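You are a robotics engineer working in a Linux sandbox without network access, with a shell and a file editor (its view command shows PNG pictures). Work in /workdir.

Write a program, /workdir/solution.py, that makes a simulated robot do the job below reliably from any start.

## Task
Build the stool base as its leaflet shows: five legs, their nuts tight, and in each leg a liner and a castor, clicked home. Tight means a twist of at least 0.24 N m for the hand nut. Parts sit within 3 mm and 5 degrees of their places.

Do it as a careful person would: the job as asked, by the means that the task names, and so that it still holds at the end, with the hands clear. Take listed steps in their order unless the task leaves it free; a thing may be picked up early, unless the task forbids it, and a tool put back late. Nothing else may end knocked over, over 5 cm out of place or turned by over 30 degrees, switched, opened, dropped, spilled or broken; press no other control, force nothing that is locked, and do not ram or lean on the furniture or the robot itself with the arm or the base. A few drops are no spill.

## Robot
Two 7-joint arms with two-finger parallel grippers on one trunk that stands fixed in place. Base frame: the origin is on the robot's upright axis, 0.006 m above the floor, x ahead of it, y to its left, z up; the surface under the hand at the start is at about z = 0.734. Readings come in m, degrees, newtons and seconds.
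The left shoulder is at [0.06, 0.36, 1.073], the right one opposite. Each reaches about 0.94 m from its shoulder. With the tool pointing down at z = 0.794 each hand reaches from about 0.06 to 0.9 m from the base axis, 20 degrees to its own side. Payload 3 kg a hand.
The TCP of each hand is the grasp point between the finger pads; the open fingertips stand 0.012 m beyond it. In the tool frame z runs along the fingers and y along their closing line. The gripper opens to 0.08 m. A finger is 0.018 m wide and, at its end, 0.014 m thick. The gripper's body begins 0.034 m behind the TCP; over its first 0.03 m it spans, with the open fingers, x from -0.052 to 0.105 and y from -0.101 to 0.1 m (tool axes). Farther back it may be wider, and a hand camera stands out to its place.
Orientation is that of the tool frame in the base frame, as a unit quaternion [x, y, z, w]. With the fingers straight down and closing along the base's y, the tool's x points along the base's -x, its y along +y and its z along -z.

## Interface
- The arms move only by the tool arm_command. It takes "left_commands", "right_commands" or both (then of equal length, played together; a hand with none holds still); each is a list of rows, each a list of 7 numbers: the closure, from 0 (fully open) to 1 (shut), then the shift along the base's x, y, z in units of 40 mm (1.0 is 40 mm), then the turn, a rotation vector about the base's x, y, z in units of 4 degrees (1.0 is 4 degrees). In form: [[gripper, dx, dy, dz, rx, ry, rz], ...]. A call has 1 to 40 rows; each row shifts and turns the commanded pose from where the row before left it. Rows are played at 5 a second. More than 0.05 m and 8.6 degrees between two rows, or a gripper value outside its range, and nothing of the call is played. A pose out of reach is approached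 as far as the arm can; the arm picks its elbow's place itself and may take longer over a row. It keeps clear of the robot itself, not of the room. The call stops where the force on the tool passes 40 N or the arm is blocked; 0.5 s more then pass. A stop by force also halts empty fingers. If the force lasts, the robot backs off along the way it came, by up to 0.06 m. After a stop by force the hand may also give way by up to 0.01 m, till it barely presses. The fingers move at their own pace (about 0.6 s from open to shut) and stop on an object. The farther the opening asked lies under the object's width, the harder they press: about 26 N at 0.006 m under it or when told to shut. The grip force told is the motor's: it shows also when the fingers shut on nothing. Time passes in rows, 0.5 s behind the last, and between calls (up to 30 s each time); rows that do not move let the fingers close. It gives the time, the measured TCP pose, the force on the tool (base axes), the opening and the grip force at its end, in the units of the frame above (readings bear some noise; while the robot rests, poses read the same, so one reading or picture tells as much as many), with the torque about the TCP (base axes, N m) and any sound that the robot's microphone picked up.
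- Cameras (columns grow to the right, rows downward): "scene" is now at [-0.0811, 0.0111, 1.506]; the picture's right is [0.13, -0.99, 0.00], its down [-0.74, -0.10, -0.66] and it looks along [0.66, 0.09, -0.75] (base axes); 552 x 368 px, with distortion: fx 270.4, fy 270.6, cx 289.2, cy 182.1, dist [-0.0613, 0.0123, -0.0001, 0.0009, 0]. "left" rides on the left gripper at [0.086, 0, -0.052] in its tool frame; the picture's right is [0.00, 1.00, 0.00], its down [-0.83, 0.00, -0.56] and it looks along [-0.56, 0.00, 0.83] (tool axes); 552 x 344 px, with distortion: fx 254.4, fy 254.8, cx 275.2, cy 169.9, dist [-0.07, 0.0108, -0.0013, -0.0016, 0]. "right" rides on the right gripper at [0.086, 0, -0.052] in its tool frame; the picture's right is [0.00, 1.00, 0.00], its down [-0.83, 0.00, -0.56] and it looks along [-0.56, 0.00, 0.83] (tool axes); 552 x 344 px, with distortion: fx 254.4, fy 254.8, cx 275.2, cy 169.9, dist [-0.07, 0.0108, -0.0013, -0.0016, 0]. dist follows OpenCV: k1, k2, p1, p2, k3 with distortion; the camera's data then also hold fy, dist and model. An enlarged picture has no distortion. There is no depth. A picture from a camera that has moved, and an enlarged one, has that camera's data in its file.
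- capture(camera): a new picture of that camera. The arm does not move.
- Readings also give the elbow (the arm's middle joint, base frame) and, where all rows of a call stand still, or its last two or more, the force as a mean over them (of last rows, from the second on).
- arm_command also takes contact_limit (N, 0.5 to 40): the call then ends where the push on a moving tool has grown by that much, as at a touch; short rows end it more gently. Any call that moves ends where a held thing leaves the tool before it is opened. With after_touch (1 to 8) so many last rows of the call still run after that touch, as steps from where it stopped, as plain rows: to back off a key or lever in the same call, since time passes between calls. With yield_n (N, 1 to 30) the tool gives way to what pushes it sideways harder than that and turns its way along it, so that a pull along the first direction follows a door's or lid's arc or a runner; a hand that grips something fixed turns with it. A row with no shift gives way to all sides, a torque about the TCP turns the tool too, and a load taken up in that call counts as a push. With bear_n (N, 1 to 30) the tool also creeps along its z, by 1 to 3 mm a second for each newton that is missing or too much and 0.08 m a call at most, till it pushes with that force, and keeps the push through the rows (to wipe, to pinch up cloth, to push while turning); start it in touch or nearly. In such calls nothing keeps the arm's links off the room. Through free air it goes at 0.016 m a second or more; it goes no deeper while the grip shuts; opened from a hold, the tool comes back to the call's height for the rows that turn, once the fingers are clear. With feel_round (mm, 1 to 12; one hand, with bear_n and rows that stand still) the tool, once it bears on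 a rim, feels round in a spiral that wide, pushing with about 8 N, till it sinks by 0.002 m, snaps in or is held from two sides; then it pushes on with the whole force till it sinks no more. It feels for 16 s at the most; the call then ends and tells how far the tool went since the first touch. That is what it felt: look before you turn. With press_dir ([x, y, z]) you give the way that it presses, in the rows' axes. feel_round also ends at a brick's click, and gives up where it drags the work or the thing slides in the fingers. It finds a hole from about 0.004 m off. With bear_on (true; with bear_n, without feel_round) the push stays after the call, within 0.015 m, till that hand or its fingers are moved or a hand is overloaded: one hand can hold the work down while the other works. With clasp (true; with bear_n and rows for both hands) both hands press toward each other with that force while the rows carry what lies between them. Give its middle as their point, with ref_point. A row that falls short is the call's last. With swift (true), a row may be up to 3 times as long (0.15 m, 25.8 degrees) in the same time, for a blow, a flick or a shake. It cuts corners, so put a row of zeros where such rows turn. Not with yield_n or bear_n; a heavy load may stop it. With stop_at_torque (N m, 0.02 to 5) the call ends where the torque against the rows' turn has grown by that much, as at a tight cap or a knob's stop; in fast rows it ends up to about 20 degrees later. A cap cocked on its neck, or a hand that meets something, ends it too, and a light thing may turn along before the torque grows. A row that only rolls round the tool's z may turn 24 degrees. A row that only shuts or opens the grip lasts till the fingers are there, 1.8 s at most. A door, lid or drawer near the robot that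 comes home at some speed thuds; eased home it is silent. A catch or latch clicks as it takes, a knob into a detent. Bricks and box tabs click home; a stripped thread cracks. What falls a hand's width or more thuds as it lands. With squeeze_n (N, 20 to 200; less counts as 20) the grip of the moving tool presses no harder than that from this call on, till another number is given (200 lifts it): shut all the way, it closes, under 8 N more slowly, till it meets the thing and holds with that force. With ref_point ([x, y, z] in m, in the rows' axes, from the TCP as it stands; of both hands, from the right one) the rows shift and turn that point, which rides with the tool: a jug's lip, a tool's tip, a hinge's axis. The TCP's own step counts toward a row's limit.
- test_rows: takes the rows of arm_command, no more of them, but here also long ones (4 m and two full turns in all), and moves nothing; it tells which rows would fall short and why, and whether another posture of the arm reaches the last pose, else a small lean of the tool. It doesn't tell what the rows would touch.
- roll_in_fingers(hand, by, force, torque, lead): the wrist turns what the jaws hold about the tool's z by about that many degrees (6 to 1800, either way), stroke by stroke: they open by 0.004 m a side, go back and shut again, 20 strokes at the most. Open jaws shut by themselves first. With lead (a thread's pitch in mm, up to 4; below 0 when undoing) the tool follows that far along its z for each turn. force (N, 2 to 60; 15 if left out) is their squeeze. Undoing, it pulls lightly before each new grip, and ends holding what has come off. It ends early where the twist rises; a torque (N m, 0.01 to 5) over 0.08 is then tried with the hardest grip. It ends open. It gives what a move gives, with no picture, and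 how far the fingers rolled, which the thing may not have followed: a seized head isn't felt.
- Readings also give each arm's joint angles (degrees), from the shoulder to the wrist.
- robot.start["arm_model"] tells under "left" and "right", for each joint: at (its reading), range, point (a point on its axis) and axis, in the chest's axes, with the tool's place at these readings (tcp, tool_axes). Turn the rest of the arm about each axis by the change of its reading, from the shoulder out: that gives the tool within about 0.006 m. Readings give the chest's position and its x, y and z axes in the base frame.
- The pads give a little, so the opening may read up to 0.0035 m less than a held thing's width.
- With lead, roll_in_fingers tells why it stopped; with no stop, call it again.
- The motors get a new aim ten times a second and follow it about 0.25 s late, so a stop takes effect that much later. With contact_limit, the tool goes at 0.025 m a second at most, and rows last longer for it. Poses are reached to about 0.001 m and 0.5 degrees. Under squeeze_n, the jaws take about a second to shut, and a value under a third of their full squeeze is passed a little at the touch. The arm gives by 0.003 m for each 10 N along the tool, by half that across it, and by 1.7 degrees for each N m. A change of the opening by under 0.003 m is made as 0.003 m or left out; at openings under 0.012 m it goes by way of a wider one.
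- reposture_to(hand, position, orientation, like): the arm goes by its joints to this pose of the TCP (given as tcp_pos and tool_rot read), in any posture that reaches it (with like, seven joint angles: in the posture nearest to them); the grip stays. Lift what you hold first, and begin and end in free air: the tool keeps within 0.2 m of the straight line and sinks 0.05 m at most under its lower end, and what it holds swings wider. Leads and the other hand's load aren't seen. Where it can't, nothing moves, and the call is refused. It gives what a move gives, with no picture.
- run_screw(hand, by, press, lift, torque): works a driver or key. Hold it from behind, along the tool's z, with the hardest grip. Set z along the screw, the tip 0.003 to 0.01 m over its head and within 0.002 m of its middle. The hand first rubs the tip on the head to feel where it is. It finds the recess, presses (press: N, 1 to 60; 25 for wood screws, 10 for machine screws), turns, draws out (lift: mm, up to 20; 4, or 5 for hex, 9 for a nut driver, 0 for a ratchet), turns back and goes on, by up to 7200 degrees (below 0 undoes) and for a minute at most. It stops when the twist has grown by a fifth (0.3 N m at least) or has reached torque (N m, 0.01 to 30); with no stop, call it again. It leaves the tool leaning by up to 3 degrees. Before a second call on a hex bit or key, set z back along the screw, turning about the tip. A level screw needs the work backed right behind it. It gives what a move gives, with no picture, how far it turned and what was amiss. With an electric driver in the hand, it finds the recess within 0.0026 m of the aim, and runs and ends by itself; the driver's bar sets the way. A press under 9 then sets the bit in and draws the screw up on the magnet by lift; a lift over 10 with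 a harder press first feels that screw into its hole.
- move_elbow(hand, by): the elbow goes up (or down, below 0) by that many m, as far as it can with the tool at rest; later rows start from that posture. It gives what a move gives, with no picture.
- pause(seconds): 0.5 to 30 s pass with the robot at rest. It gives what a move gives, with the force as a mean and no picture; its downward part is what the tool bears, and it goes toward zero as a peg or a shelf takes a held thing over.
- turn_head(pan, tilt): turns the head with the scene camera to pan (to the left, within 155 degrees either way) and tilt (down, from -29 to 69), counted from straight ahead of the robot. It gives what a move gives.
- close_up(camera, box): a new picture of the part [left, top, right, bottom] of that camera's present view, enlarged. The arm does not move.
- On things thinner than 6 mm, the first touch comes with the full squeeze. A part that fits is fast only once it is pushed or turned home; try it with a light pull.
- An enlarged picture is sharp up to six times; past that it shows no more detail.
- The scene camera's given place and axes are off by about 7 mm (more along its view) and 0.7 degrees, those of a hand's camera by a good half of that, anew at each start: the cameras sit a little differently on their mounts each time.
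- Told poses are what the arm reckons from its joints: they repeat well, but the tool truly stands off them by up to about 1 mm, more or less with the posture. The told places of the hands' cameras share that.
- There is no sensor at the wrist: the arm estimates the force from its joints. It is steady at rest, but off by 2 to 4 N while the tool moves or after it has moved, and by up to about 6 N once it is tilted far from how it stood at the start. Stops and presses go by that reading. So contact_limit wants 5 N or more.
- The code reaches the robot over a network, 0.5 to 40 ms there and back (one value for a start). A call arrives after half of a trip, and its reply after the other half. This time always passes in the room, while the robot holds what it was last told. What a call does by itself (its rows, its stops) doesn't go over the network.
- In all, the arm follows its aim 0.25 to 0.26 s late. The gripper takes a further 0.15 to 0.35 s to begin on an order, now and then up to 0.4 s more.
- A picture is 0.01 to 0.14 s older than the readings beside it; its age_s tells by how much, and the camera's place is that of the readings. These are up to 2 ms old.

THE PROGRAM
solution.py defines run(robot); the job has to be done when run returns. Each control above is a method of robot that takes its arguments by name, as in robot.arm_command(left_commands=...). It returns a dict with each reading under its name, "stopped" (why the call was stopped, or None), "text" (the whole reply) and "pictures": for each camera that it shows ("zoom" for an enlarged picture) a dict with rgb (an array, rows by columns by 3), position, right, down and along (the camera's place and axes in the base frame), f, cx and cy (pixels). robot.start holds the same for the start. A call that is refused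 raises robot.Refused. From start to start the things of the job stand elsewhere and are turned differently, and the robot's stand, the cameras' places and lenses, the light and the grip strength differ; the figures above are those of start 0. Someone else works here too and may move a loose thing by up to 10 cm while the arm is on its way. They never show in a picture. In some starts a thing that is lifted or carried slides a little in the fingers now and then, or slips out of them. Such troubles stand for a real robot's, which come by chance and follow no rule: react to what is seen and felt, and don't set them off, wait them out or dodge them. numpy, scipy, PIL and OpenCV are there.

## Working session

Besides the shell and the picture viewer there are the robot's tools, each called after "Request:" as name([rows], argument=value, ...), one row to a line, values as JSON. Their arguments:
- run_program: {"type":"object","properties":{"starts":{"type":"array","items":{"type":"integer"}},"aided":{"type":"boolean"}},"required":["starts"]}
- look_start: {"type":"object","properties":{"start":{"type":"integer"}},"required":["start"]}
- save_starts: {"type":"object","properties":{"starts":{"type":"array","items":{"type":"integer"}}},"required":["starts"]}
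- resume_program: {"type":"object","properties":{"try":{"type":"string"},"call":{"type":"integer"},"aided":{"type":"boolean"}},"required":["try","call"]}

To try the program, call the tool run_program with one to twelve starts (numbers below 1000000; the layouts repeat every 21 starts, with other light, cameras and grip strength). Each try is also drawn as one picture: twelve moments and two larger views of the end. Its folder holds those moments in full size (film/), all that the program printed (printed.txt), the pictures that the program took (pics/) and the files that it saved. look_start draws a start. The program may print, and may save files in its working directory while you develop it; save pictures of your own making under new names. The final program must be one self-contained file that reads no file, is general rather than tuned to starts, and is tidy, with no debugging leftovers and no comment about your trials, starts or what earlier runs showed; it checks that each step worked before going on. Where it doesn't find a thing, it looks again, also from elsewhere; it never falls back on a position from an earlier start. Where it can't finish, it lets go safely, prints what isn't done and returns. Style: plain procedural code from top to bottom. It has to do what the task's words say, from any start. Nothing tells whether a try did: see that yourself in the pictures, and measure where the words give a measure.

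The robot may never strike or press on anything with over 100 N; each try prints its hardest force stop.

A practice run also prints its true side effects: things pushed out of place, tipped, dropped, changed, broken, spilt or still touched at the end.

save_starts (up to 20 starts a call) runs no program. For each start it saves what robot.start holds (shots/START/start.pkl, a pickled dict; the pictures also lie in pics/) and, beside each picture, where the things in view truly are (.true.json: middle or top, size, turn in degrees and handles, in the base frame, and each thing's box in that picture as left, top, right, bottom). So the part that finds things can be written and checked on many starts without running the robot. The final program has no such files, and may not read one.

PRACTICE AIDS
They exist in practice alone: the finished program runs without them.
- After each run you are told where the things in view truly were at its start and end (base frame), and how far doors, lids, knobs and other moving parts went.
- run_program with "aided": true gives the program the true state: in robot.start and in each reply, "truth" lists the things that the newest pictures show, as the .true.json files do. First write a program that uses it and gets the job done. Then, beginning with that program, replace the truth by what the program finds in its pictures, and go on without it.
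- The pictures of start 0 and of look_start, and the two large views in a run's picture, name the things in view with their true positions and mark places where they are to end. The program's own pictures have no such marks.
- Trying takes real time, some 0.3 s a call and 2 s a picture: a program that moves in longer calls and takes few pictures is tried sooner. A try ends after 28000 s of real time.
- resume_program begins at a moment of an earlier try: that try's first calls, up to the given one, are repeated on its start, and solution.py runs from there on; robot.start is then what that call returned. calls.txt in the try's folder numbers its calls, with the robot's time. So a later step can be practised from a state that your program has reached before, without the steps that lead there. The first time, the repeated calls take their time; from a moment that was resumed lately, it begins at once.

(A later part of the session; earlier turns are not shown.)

View /workdir/pics/a.png

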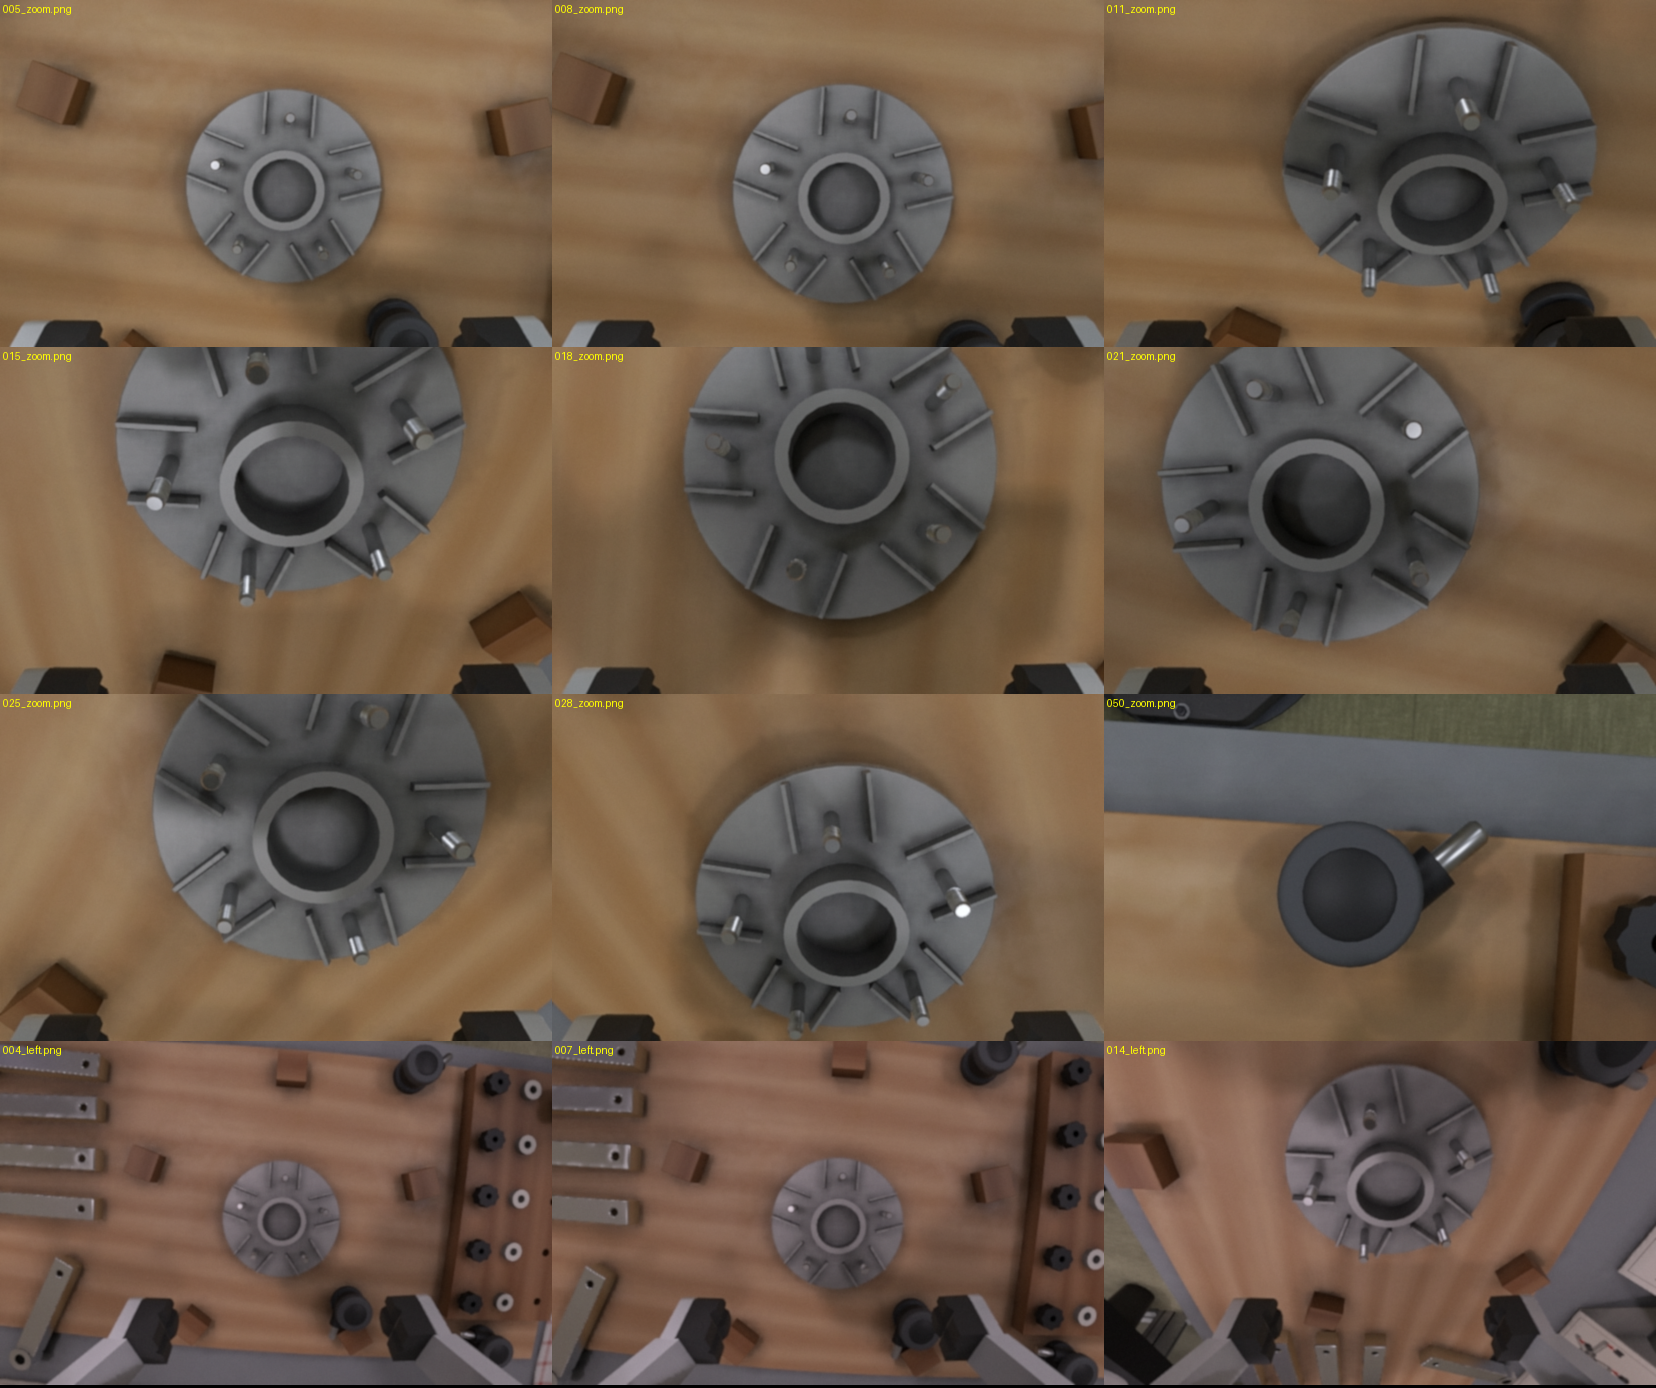

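View /workdir/pics/b.png

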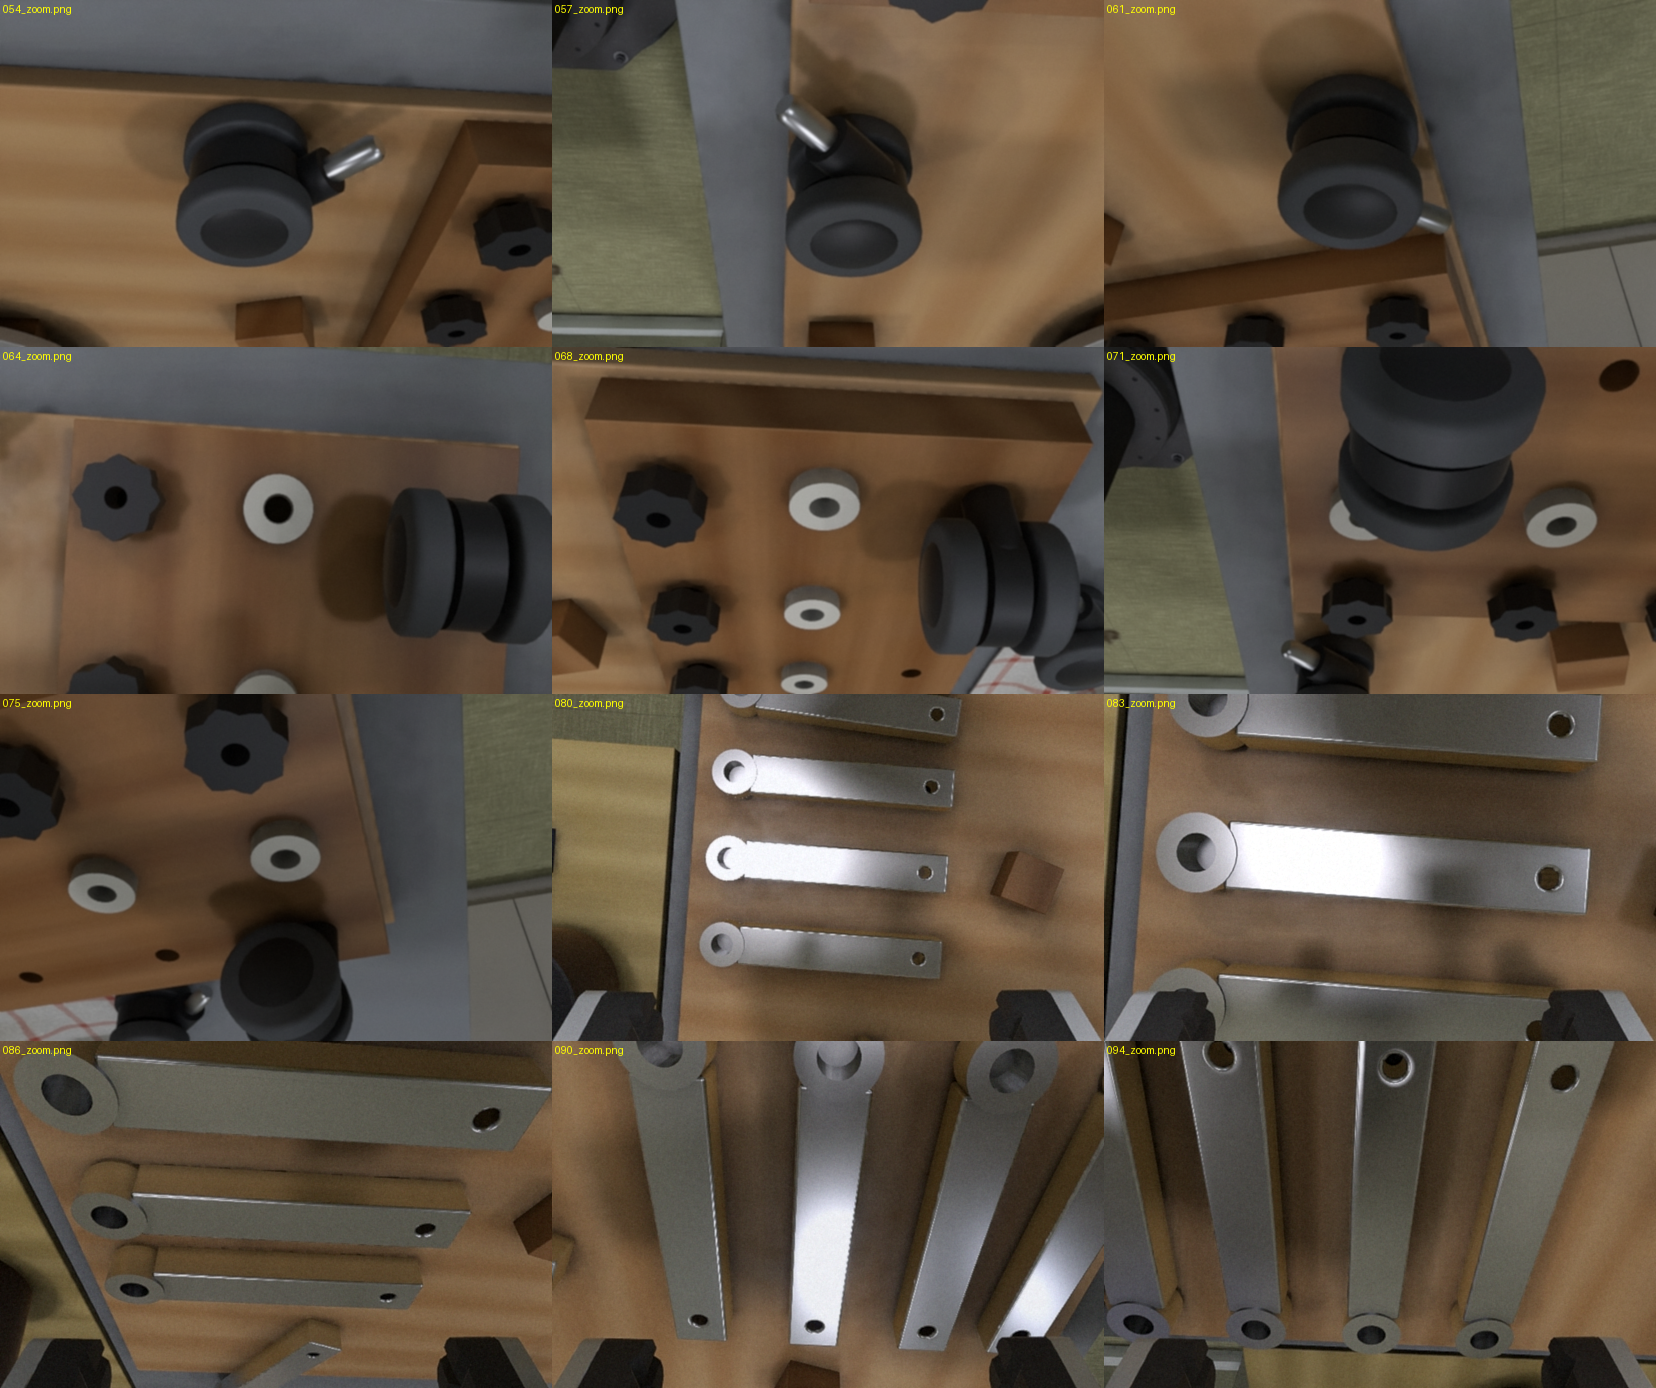

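```bash
cd /workdir; cat > dev/vis.py <<'E'
import numpy as np, cv2, pickle
from scipy.spatial.transform import Rotation as Rot
from scipy import ndimage as ndi
def mkview(pic,fix=np.zeros(6)):
    R=np.array([pic['right'],pic['down'],pic['along']],float)
    u,_,vt=np.linalg.svd(R); R=u@vt
    v=dict(R0=R,C0=np.array(pic['position'],float),fx=pic['f'],fy=pic.get('fy',pic['f']),cx=pic['cx'],cy=pic['cy'],dist=pic.get('dist',np.zeros(5)),rgb=pic['rgb'],fix=np.array(fix,float))
    v['img']=cv2.GaussianBlur(np.sqrt(pic['rgb'].astype(np.float32)+8)*16,(0,0),0.8)
    return v
def cam(v,fix=None):
    fix=v['fix'] if fix is None else fix
    return Rot.from_rotvec(fix[3:6]).as_matrix()@v['R0'], v['C0']+fix[:3]@v['R0']
def project(v,P,fix=None):
    R,C=cam(v,fix)
    q=(np.asarray(P)-C)@R.T
    x,y=q[...,0]/q[...,2],q[...,1]/q[...,2]
    k1,k2,p1,p2,k3=v['dist']; r=x*x+y*y; g=1+r*(k1+r*(k2+r*k3))
    return np.stack([v['fx']*(x*g+2*p1*x*y+p2*(r+2*x*x))+v['cx'],v['fy']*(y*g+p1*(r+2*y*y)+2*p2*x*y)+v['cy']],-1)
def ray(v,px):
    K=np.array([[v['fx'],0,v['cx']],[0,v['fy'],v['cy']],[0,0,1]])
    n=cv2.undistortPoints(np.array(px,float).reshape(-1,1,2),K,np.array(v['dist'],float)).reshape(-1,2)
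    R,C=cam(v); d=np.c_[n,np.ones(len(n))]@R
    return C,d/np.linalg.norm(d,axis=1,keepdims=True)
def onplane(v,px,z):
    C,d=ray(v,px); return C+d*((z-C[2])/d[:,2:3])
def tri(obs):
    A=np.zeros((3,3));b=np.zeros(3)
    for v,px in obs:
        C,d=ray(v,px); M=np.eye(3)-np.outer(d[0],d[0]); A+=M;b+=M@C
    return np.linalg.solve(A,b)
def ortho(v,c,z,half,res,yaw=0):
    hx,hy=(half,half) if np.isscalar(half) else half
    a,b=np.meshgrid(np.arange(hx,-hx,-res),np.arange(hy,-hy,-res),indexing='ij')
    cs,sn=np.cos(yaw),np.sin(yaw)
    P=np.stack([c[0]+cs*a-sn*b,c[1]+sn*a+cs*b,a*0+z],-1)
    p=project(v,P).astype(np.float32)
    return cv2.remap(v['rgb'],p[...,0],p[...,1],cv2.INTER_CUBIC)
def circle(c,r,n=48,a0=0,a1=2*np.pi):
    a=np.linspace(a0,a1,n,endpoint=False)
    return np.c_[c[0]+r*np.cos(a),c[1]+r*np.sin(a),c[2]+0*a,-np.sin(a),np.cos(a),0*a]
def seg(a,b,n=8):
    a=np.array(a,float);b=np.array(b,float);t=(np.arange(n)+.5)[:,None]/n
    return np.c_[a+(b-a)*t,np.tile((b-a)/np.linalg.norm(b-a),(n,1))]
def place(E,p,yaw):
    R=Rot.from_euler('z',yaw).as_matrix()
    return np.c_[E[:,:3]@R.T+p,E[:,3:]@R.T]
def match(v,E,k,fix=None):
    p=project(v,E[:,:3],fix); t=project(v,E[:,:3]+1e-4*E[:,3:],fix)-p
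    t/=np.linalg.norm(t,axis=1,keepdims=True); n=np.c_[-t[:,1],t[:,0]]
    s=np.arange(-k-1,k+1.01,0.5)
    prof=0
    for o in(-1.5,0,1.5):
        q=(p[:,None]+n[:,None]*s[None,:,None]+o*t[:,None]).astype(np.float32)
        prof=prof+cv2.remap(v['img'],q[...,0],q[...,1],cv2.INTER_CUBIC,borderMode=cv2.BORDER_REPLICATE)/3
    g=np.linalg.norm(prof[:,2:]-prof[:,:-2],axis=2); s=s[1:-1]
    pk=(g[:,1:-1]>=g[:,2:])&(g[:,1:-1]>=g[:,:-2])
    sc=np.minimum(g[:,1:-1],25)*pk*np.exp(-(s[1:-1]/k)**2)
    i=sc.argmax(1)+1; r=np.arange(len(p))
    a,b,c=g[r,i-1],g[r,i],g[r,i+1]
    off=s[i]+0.25*(a-c)/np.minimum(a-2*b+c,-1e-6)
    h,w=v['img'].shape[:2]
    ok=(sc.max(1)>2)&(p[:,0]>3)&(p[:,0]<w-4)&(p[:,1]>3)&(p[:,1]<h-4)
    off=np.where(ok,off,0)
    return p+n*off[:,None],n,ok*np.minimum(b/10,1)
def fit(views,model,x,ks,prior=None):
    # model(x,i)->(E,fix)
    x=np.array(x,float); x0=x.copy()
    for k in ks:
        M=[match(v,model(x,i)[0],k,model(x,i)[1]) for i,v in enumerate(views)]
        def res(x):
            o=[]
            for i,v in enumerate(views):
                E,f=model(x,i); o.append(((project(v,E[:,:3],f)-M[i][0])*M[i][1]).sum(1))
            return np.concatenate(o)
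        w0=np.concatenate([m[2] for m in M])
        r=res(x); J=np.stack([(res(x+1e-5*e)-r)/1e-5 for e in np.eye(len(x))],1)
        d=np.zeros(len(x)); P=np.diag(1/np.array(prior)**2) if prior is not None else np.eye(len(x))*1e-3
        for _ in range(8):
            rr=r+J@d; w=w0/(1+(rr/max(0.25*k,0.5))**2)
            d=-np.linalg.solve(J.T@(J*w[:,None])+P,J.T@(w*r)+P@(x-x0))
        x+=d
    rr=r+J@d
    per=[]; j=0
    for m in M:
        e=rr[j:j+len(m[2])][m[2]>0]; per.append(round(float(np.median(abs(e))),2)); j+=len(m[2])
    return x,per
def draw(v,E,fix=None,sc=2,im=None,col=(0,255,0)):
    if im is None: im=cv2.resize(v['rgb'],None,fx=sc,fy=sc,interpolation=cv2.INTER_CUBIC)
    for p in project(v,E[:,:3],fix): cv2.circle(im,(int(round((p[0]+.5)*sc-.5)),int(round((p[1]+.5)*sc-.5))),1,col,-1)
    return im
def mont(ims,cols,out):
    h=max(i.shape[0] for i in ims);w=max(i.shape[1] for i in ims)
    W=np.zeros((h*((len(ims)+cols-1)//cols),w*cols,3),np.uint8)
    for k,i in enumerate(ims):
        if i.ndim==2: i=np.dstack([i]*3)
        W[h*(k//cols):h*(k//cols)+i.shape[0],w*(k%cols):w*(k%cols)+i.shape[1]]=i
    cv2.imwrite(out,W[...,::-1])
E
cat > dev/m1.py <<'E'
from vis import *
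np.set_printoptions(precision=4,suppress=True,linewidth=160)
L=pickle.load(open('../runs/005_start0/log.pkl','rb'))
V=[mkview(p) for p in L if p['tag']=='hub']
Z=V[1::2]
print({k:v for k,v in L[1].items() if k not in('rgb','truth')})
ring=[(284,190),(844-552,198),(1442-1104,204),(291,484-347),(842-552,456-347),(1316-1104,505-347),(323,837-694),(846-552,933-694)]
c=tri(list(zip(Z,ring)));print('ring',c)
print('stud',tri([(Z[0],(215,165)),(Z[2],(1331-1104,187)),(Z[3],(247,599-347)),(Z[4],(796-552,570-347)),(Z[7],(832-552,845-694))]))
def model(x,i):
    cx,cy,z,ro,ri,zp,rp=x[:7]
    return np.r_[circle((cx,cy,z),ro,80),circle((cx,cy,z),ri,80),circle((cx,cy,zp),rp,120)],x[7:13]
x,per=fit(Z,model,[*c,0.030,0.024,c[2]-0.022,0.078,0,0,0,0,0,0],[8,6,6,4,4,3,2,2,2]);print(x,per)
mont([draw(v,*model(x,0),sc=1) for v in Z],3,'../pics/a.png')
for v in Z: v['fix']=x[7:13]
mont([ortho(Z[i],x,x[5]+0.004,0.09,0.00025,np.radians(-4.4)) for i in (1,4)],2,'../pics/b.png')
print('stud',tri([(Z[0],(215,165)),(Z[2],(1331-1104,187)),(Z[3],(247,599-347)),(Z[4],(796-552,570-347)),(Z[7],(832-552,845-694))]))
E
cd dev; python3 m1.py
```

```text
{'position': array([0.6334, 0.0906, 1.1192]), 'right': array([-0.0013,  1.    , -0.0001]), 'down': array([0.9974, 0.0013, 0.0722]), 'along': array([ 0.0722,  0.    , -0.9974]), 'f': 421.6, 'cx': 273.3, 'cy': 172.5, 'age_s': 0.109, 'cam': 'left', 'tag': 'hub', 'tcp': (array([0.6826, 0.0915, 1.0311]), array([[-0.8649,  0.    , -0.5019],
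       [ 0.    ,  1.    ,  0.    ],
       [ 0.5019,  0.    , -0.8649]])), 'opening': 0.0799, 'q': [16.1, 60.3, 11.9, 28.7, 2.0, 119.2, 25.1]}
ring [0.6722 0.1008 0.7859]
stud [0.6507 0.048  0.8037]
[ 0.6721  0.0996  0.7906  0.031   0.0245  0.7701  0.0796 -0.001   0.      0.0057  0.0034 -0.0058 -0.0053] [0.13, 0.17, 0.4, 0.28, 0.37, 0.77, 0.67, 0.19]
stud [0.6512 0.0488 0.8038]
```

View /workdir/pics/a.png

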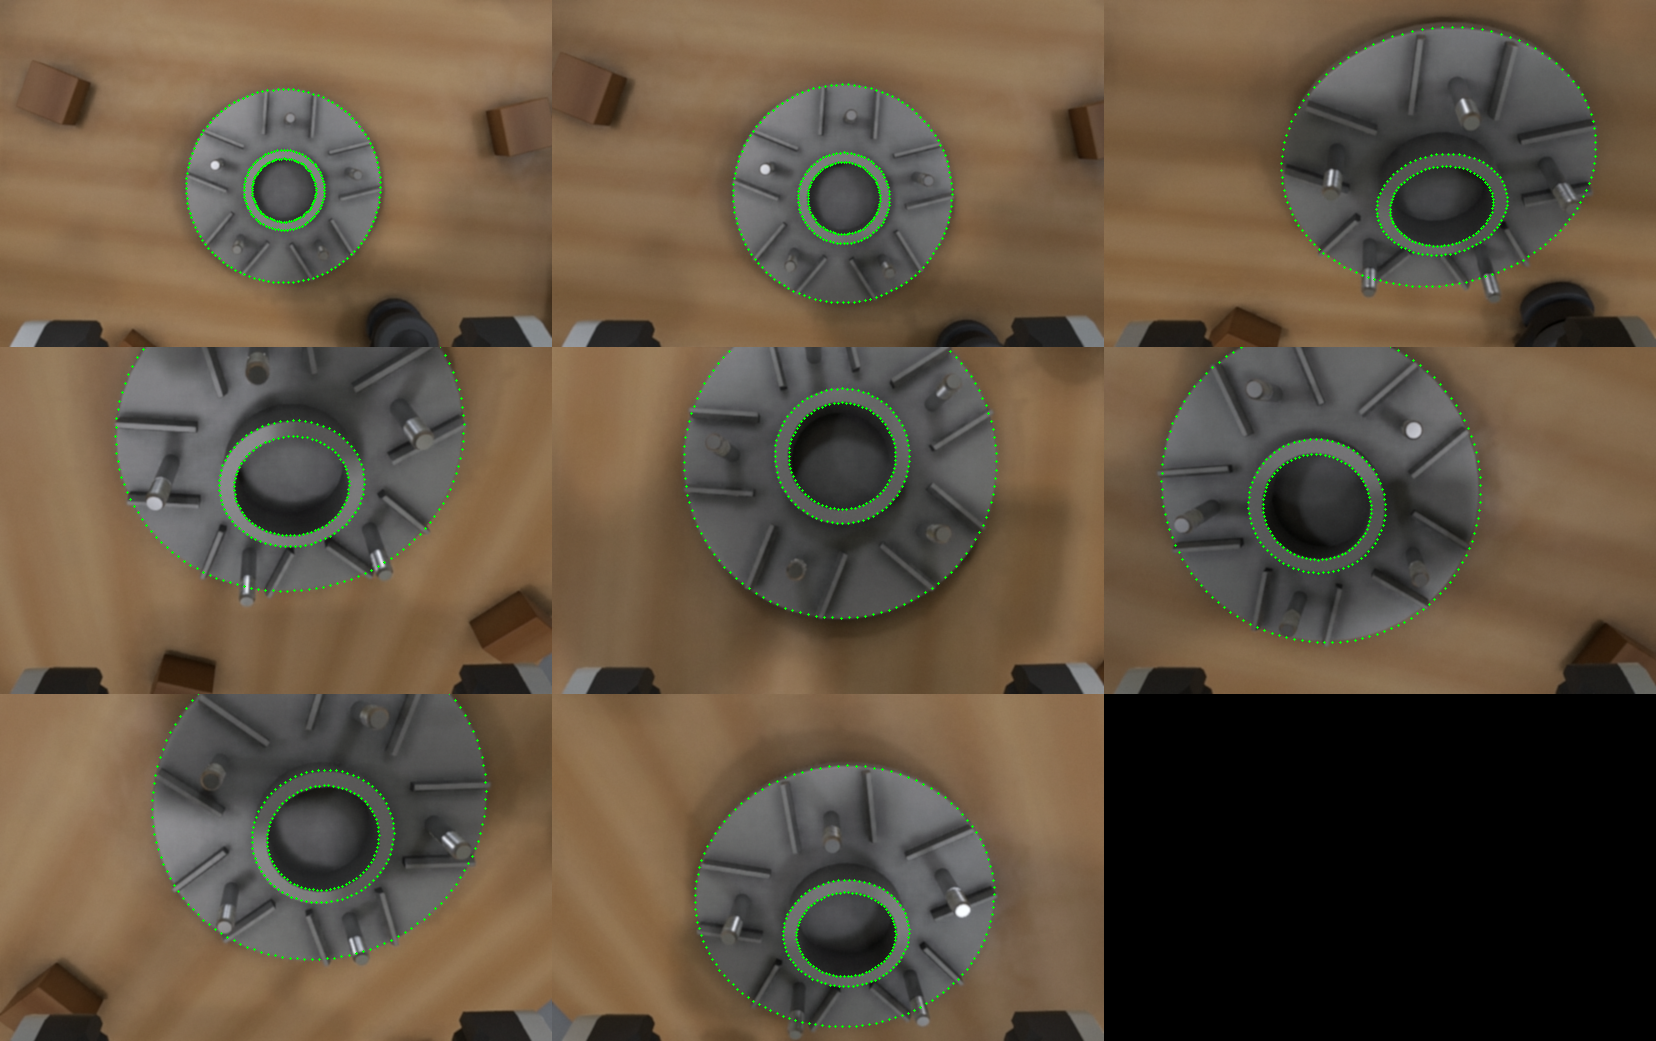

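View /workdir/pics/b.png

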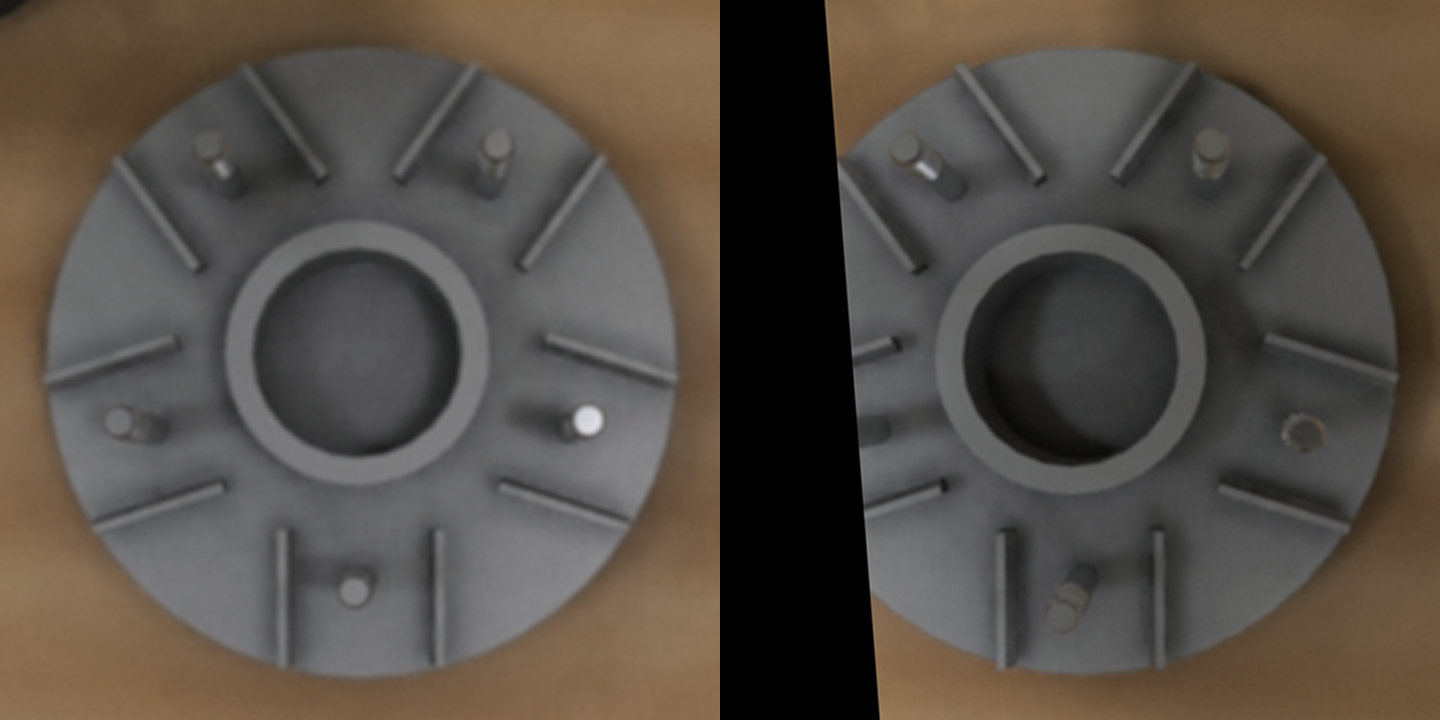

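```bash
cd /workdir/dev; cat > lay.py <<'E'
import json,numpy as np,pickle
np.set_printoptions(precision=4,suppress=True,linewidth=200)
def frame(T):
    l=np.array([t['centre'] for t in T if t['name']=='socket liner'])
    l=l[np.argsort(l[:,0])]
    d=l[-1]-l[0]; yaw=np.arctan2(d[1],d[0])
    return l,yaw
if __name__=='__main__':
  sizes=set()
  for s in range(23):
    T=[]
    for c in('scene','left','right'):
        for t in json.load(open(f'../shots/{s}/pics/000_{c}.true.json'))['things']:
            t.pop('box',0)
            if t not in T: T.append(t)
    for t in T: sizes.add((t['name'],*t['size']))
    l,yaw=frame(T)
    R=np.array([[np.cos(yaw),-np.sin(yaw)],[np.sin(yaw),np.cos(yaw)]])
    hub=l[0,:2]-R@[-0.2037,0.3365]; z=l[0,2]-0.020
    f=lambda t:"(%d,%d,%d y%d t%d)"%(*((np.array(t['centre'][:2])-hub)@R*1000),(t['centre'][2]-z)*1000,(t['yaw']-np.degrees(yaw)+180)%360-180,t['tilt'])
    print(s,len(l),'hub',hub,round(z,3),round(np.degrees(yaw),1),'L',*[f(t) for t in T if 'leg' in t['name']],'\n     C',*[f(t) for t in T if 'cast' in t['name']],'N',*[f(t) for t in T if 'nut' in t['name']][:1])
  print(sizes)
E
python3 lay.py
cat > m2.py <<'E'
from vis import *
np.set_printoptions(precision=4,suppress=True,linewidth=160)
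L=pickle.load(open('../runs/005_start0/log.pkl','rb'))
V=[mkview(p) for p in L if p['tag']=='hub']
def model(x,i):
    cx,cy,z,ro,ri,zp,rp,yaw,rs,zs,rt,yr,zr,rb,hb,zb,wb=x[8:]
    E=[circle((0,0,z),ro,60),circle((0,0,z),ri,60),circle((0,0,zp),rp,80)]
    for k in range(5):
        A=[circle((rs,0,zs),rt,12)]
        for s in(-1,1):
            for w in(-.0015,.0015): A.append(seg((.044,s*yr+w,zr),(.074,s*yr+w,zr),5))
            A.append(seg((rb-hb,s*wb,zb),(rb+hb,s*wb,zb),6));A.append(seg((rb+s*hb,-wb,zb),(rb+s*hb,wb,zb),6))
        E.append(place(np.vstack(A),0,np.pi+k*2*np.pi/5))
    f=x[:6].copy()
    if i%2==0: f[3:5]+=x[6:8]
    return place(np.vstack(E),(cx,cy,0),yaw),f
x=[-0.001,0,0.0057,0.0034,-0.0058,-0.0053,0,0, 0.6721,0.0996,0.7906,0.031,0.0245,0.7701,0.0796,np.radians(-4.4),0.055,0.804,0.0035,0.0195,0.775,0.215,0.018,0.770,0.018]
x,per=fit(V,model,x,[5,4,3,3,2,2,2,2]);print(x,per)
mont([draw(V[i],*model(x,i),sc=1.5) for i in(0,2,4,6,8,14)],2,'../pics/a.png')
E
python3 m2.py
```

```text
0 5 hub [0.6715 0.0995] 0.746 -4.5 L (-197,-362,12 y-93 t0) (-133,-362,12 y-89 t0) (-63,-361,12 y-89 t0) (7,-362,12 y-89 t0) (175,-350,12 y-25 t0) 
     C (-189,399,41 y-89 t3) (-223,178,22 y102 t90) (-85,482,11 y178 t88) N (-204,277,32 y-89 t0)
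1 5 hub [ 0.7027 -0.0038] 0.759 -3.0 L (-204,-361,12 y-89 t0) (-136,-258,12 y-97 t0) (-64,-362,12 y-89 t0) (27,-359,12 y-105 t0) (192,-267,12 y160 t0) 
     C (-171,186,23 y-134 t90) (-118,468,15 y89 t87) (-37,399,42 y-89 t3) N (-203,278,33 y-89 t0)
2 5 hub [0.7436 0.1498] 0.752 -0.2 L (-212,-299,12 y-88 t0) (-132,-362,12 y-89 t0) (-62,-362,12 y-89 t0) (103,-350,12 y162 t0) (160,-243,12 y169 t0) 
     C (-188,398,41 y-89 t3) (-199,137,23 y50 t90) (-81,129,23 y132 t90) N (-203,277,33 y-89 t0)
3 5 hub [0.6729 0.0518] 0.744 0.4 L (-203,-362,12 y-90 t0) (-133,-361,12 y-90 t0) (-63,-362,12 y-90 t0) (6,-361,12 y-90 t0) (169,-310,12 y35 t0) 
     C (-64,209,36 y174 t12) (-208,185,22 y-58 t90) (-114,459,10 y175 t90) N (-204,277,32 y-90 t0)
4 5 hub [0.7134 0.1656] 0.747 3.8 L (-201,-362,12 y-89 t0) (-131,-361,12 y-89 t0) (-62,-362,12 y-89 t0) (7,-361,12 y-89 t0) (147,-251,12 y52 t0) 
     C (-117,220,22 y-144 t90) (-232,191,22 y164 t90) (-37,399,41 y-89 t3) N (-203,277,32 y-89 t0)
5 5 hub [0.7309 0.0352] 0.762 -5.3 L (-248,-234,9 y-97 t22) (-137,-262,12 y-100 t0) (-64,-361,12 y-89 t0) (5,-362,12 y-89 t0) (156,-345,12 y30 t0) 
     C (-223,219,22 y-168 t90) (-114,467,10 y-48 t90) (-36,400,41 y-89 t3) N (-203,278,32 y-89 t0)
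6 5 hub [0.6417 0.0696] 0.743 -1.7 L (-204,-243,12 y85 t0) (-132,-361,12 y-90 t0) (-61,-361,12 y-90 t0) (26,-287,12 y-91 t0) (114,-349,12 y-109 t0) 
     C (-189,398,41 y-90 t3) (-144,217,23 y-88 t90) (-37,399,41 y-90 t3) N (-202,277,33 y-90 t0)
7 5 hub [0.5728 0.0867] 0.75 5.3 L (-204,-361,12 y-90 t0) (-134,-361,12 y-90 t0) (-50,-319,12 y92 t0) (4,-361,12 y-90 t0) (168,-241,12 y-168 t0) 
     C (-245,454,10 y-136 t90) (-112,399,41 y-90 t3) (-104,139,22 y-95 t90) N (-203,278,32 y-90 t0)
8 5 hub [0.6391 0.1632] 0.757 0.8 L (-189,-249,12 y92 t0) (-131,-362,12 y-89 t0) (-61,-362,12 y-89 t0) (8,-362,12 y-89 t0) (134,-331,12 y-99 t0) 
     C (-227,464,15 y99 t87) (-112,399,41 y-89 t3) (-118,216,22 y-97 t90) N (-203,277,32 y-89 t0)
9 5 hub [0.6401 0.0321] 0.744 -2.4 L (-201,-362,12 y-89 t0) (-132,-362,12 y-89 t0) (-60,-428,12 y-95 t0) (58,-232,12 y89 t0) (174,-246,12 y116 t0) 
     C (-216,463,16 y93 t92) (-210,121,23 y88 t90) (-128,180,23 y-24 t90) N (-203,277,33 y-89 t0)
10 5 hub [0.686  0.0423] 0.745 5.7 L (-205,-361,12 y-89 t0) (-135,-361,12 y-89 t0) (-65,-361,12 y-89 t0) (15,-269,12 y-87 t0) (87,-277,12 y-84 t0) 
     C (-155,143,22 y-133 t90) (-191,471,10 y2 t90) (-48,201,36 y89 t12) N (-204,278,32 y-89 t0)
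11 5 hub [0.6367 0.2154] 0.76 4.7 L (-203,-361,12 y-89 t0) (-132,-362,12 y-89 t0) (-68,-390,12 y92 t0) (6,-362,12 y-89 t0) (137,-313,12 y-68 t0) 
     C (-189,399,41 y-89 t3) (-172,92,22 y15 t90) (12,461,11 y113 t89) N (-203,277,32 y-89 t0)
12 5 hub [0.658  0.1581] 0.745 5.9 L (-203,-362,12 y-89 t0) (-132,-362,12 y-89 t0) (-63,-362,12 y-89 t0) (9,-353,12 y100 t0) (160,-299,12 y-123 t0) 
     C (-170,497,11 y170 t90) (-72,426,36 y-169 t9) (-57,131,23 y138 t90) N (-203,277,33 y-89 t0)
13 5 hub [0.7197 0.1222] 0.747 -3.0 L (-208,-333,12 y-81 t0) (-134,-361,12 y-89 t0) (-64,-362,12 y-89 t0) (5,-361,12 y-89 t0) (103,-304,12 y81 t0) 
     C (-246,135,22 y-170 t90) (-161,477,10 y-37 t90) (-132,165,22 y111 t90) N (-204,277,32 y-89 t0)
14 5 hub [0.6709 0.0232] 0.755 -4.0 L (-203,-362,12 y-90 t0) (-164,-218,12 y-7 t0) (-84,-393,12 y-102 t0) (174,-362,12 y-74 t0) (43,-275,12 y-115 t0) 
     C (-189,399,41 y-90 t3) (-222,176,23 y-158 t90) (-124,467,11 y-44 t90) N (-203,277,33 y-90 t0)
15 5 hub [0.7129 0.0485] 0.754 5.5 L (-202,-362,12 y-89 t0) (-132,-362,12 y-89 t0) (-61,-362,12 y-89 t0) (7,-361,12 y-89 t0) (160,-266,12 y-17 t0) 
     C (-162,39,24 y155 t85) (-204,112,23 y119 t90) (-187,468,14 y78 t83) N (-204,277,33 y-89 t0)
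16 5 hub [0.6436 0.0476] 0.755 -1.7 L (-201,-362,12 y-90 t0) (-131,-362,12 y-90 t0) (-61,-361,12 y-90 t0) (17,-260,12 y84 t0) (107,-245,12 y79 t0) 
     C (-68,136,22 y119 t90) (-227,555,26 y-90 t171) (-37,399,41 y-90 t3) N (-203,277,32 y-90 t0)
17 5 hub [0.7285 0.0725] 0.761 -4.5 L (-249,-214,9 y81 t19) (-137,-283,12 y-95 t0) (-63,-362,12 y-90 t0) (6,-362,12 y-90 t0) (163,-362,12 y172 t0) 
     C (-169,208,23 y169 t90) (-85,419,37 y-158 t30) (-199,81,23 y177 t90) N (-204,277,33 y-90 t0)
18 5 hub [0.5327 0.0984] 0.752 4.7 L (-204,-361,12 y-89 t0) (-134,-362,12 y-89 t0) (-64,-362,12 y-89 t0) (14,-243,12 y75 t0) (197,-245,12 y-79 t0) 
     C (-53,504,6 y62 t55) (-180,221,23 y129 t90) (-36,399,41 y-89 t3) N (-203,277,33 y-89 t0)
19 5 hub [0.6525 0.141 ] 0.756 -1.9 L (-203,-361,12 y-90 t0) (-133,-361,12 y-90 t0) (-63,-361,12 y-90 t0) (6,-361,12 y-90 t0) (166,-310,12 y4 t0) 
     C (-212,482,10 y-55 t90) (-160,74,22 y-175 t90) (-198,210,22 y-39 t90) N (-203,277,32 y-90 t0)
20 5 hub [0.563  0.1001] 0.747 5.9 L (-218,-341,12 y101 t0) (-114,-286,12 y-88 t0) (-62,-361,12 y-89 t0) (8,-361,12 y-89 t0) (173,-253,12 y157 t0) 
     C (-172,141,23 y85 t90) (-117,166,23 y-81 t90) (-37,399,42 y-89 t3) N (-203,277,33 y-89 t0)
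21 5 hub [0.6715 0.0995] 0.755 -4.5 L (-197,-362,12 y-93 t0) (-133,-362,12 y-89 t0) (-63,-361,12 y-89 t0) (7,-362,12 y-89 t0) (175,-350,12 y-25 t0) 
     C (-189,399,42 y-89 t3) (-223,178,23 y102 t90) (-85,482,11 y178 t88) N (-204,277,33 y-89 t0)
22 5 hub [ 0.7027 -0.0038] 0.742 -3.0 L (-204,-361,12 y-89 t0) (-136,-258,12 y-97 t0) (-64,-362,12 y-89 t0) (27,-359,12 y-105 t0) (192,-267,12 y160 t0) 
     C (-171,186,22 y-134 t90) (-118,468,15 y89 t87) (-37,399,41 y-89 t3) N (-203,278,32 y-89 t0)
{('stool leg', 0.197, 0.036, 0.024), ('socket liner', 0.026, 0.026, 0.024), ('hand nut', 0.032, 0.03, 0.017), ('new castor', 0.045, 0.05, 0.077)}
[-0.001   0.0001  0.0051  0.0033 -0.006  -0.0063  0.001  -0.0007  0.6721  0.0996  0.7909  0.0311  0.0245  0.7703  0.0797 -0.0735  0.0549  0.8072  0.0029
  0.0195  0.7778  0.2131  0.013   0.7689  0.0207] [0.22, 0.21, 0.2, 0.26, 0.36, 0.43, 0.36, 0.39, 0.31, 0.52, 0.32, 0.75, 0.43, 0.69, 0.21, 0.29]
```

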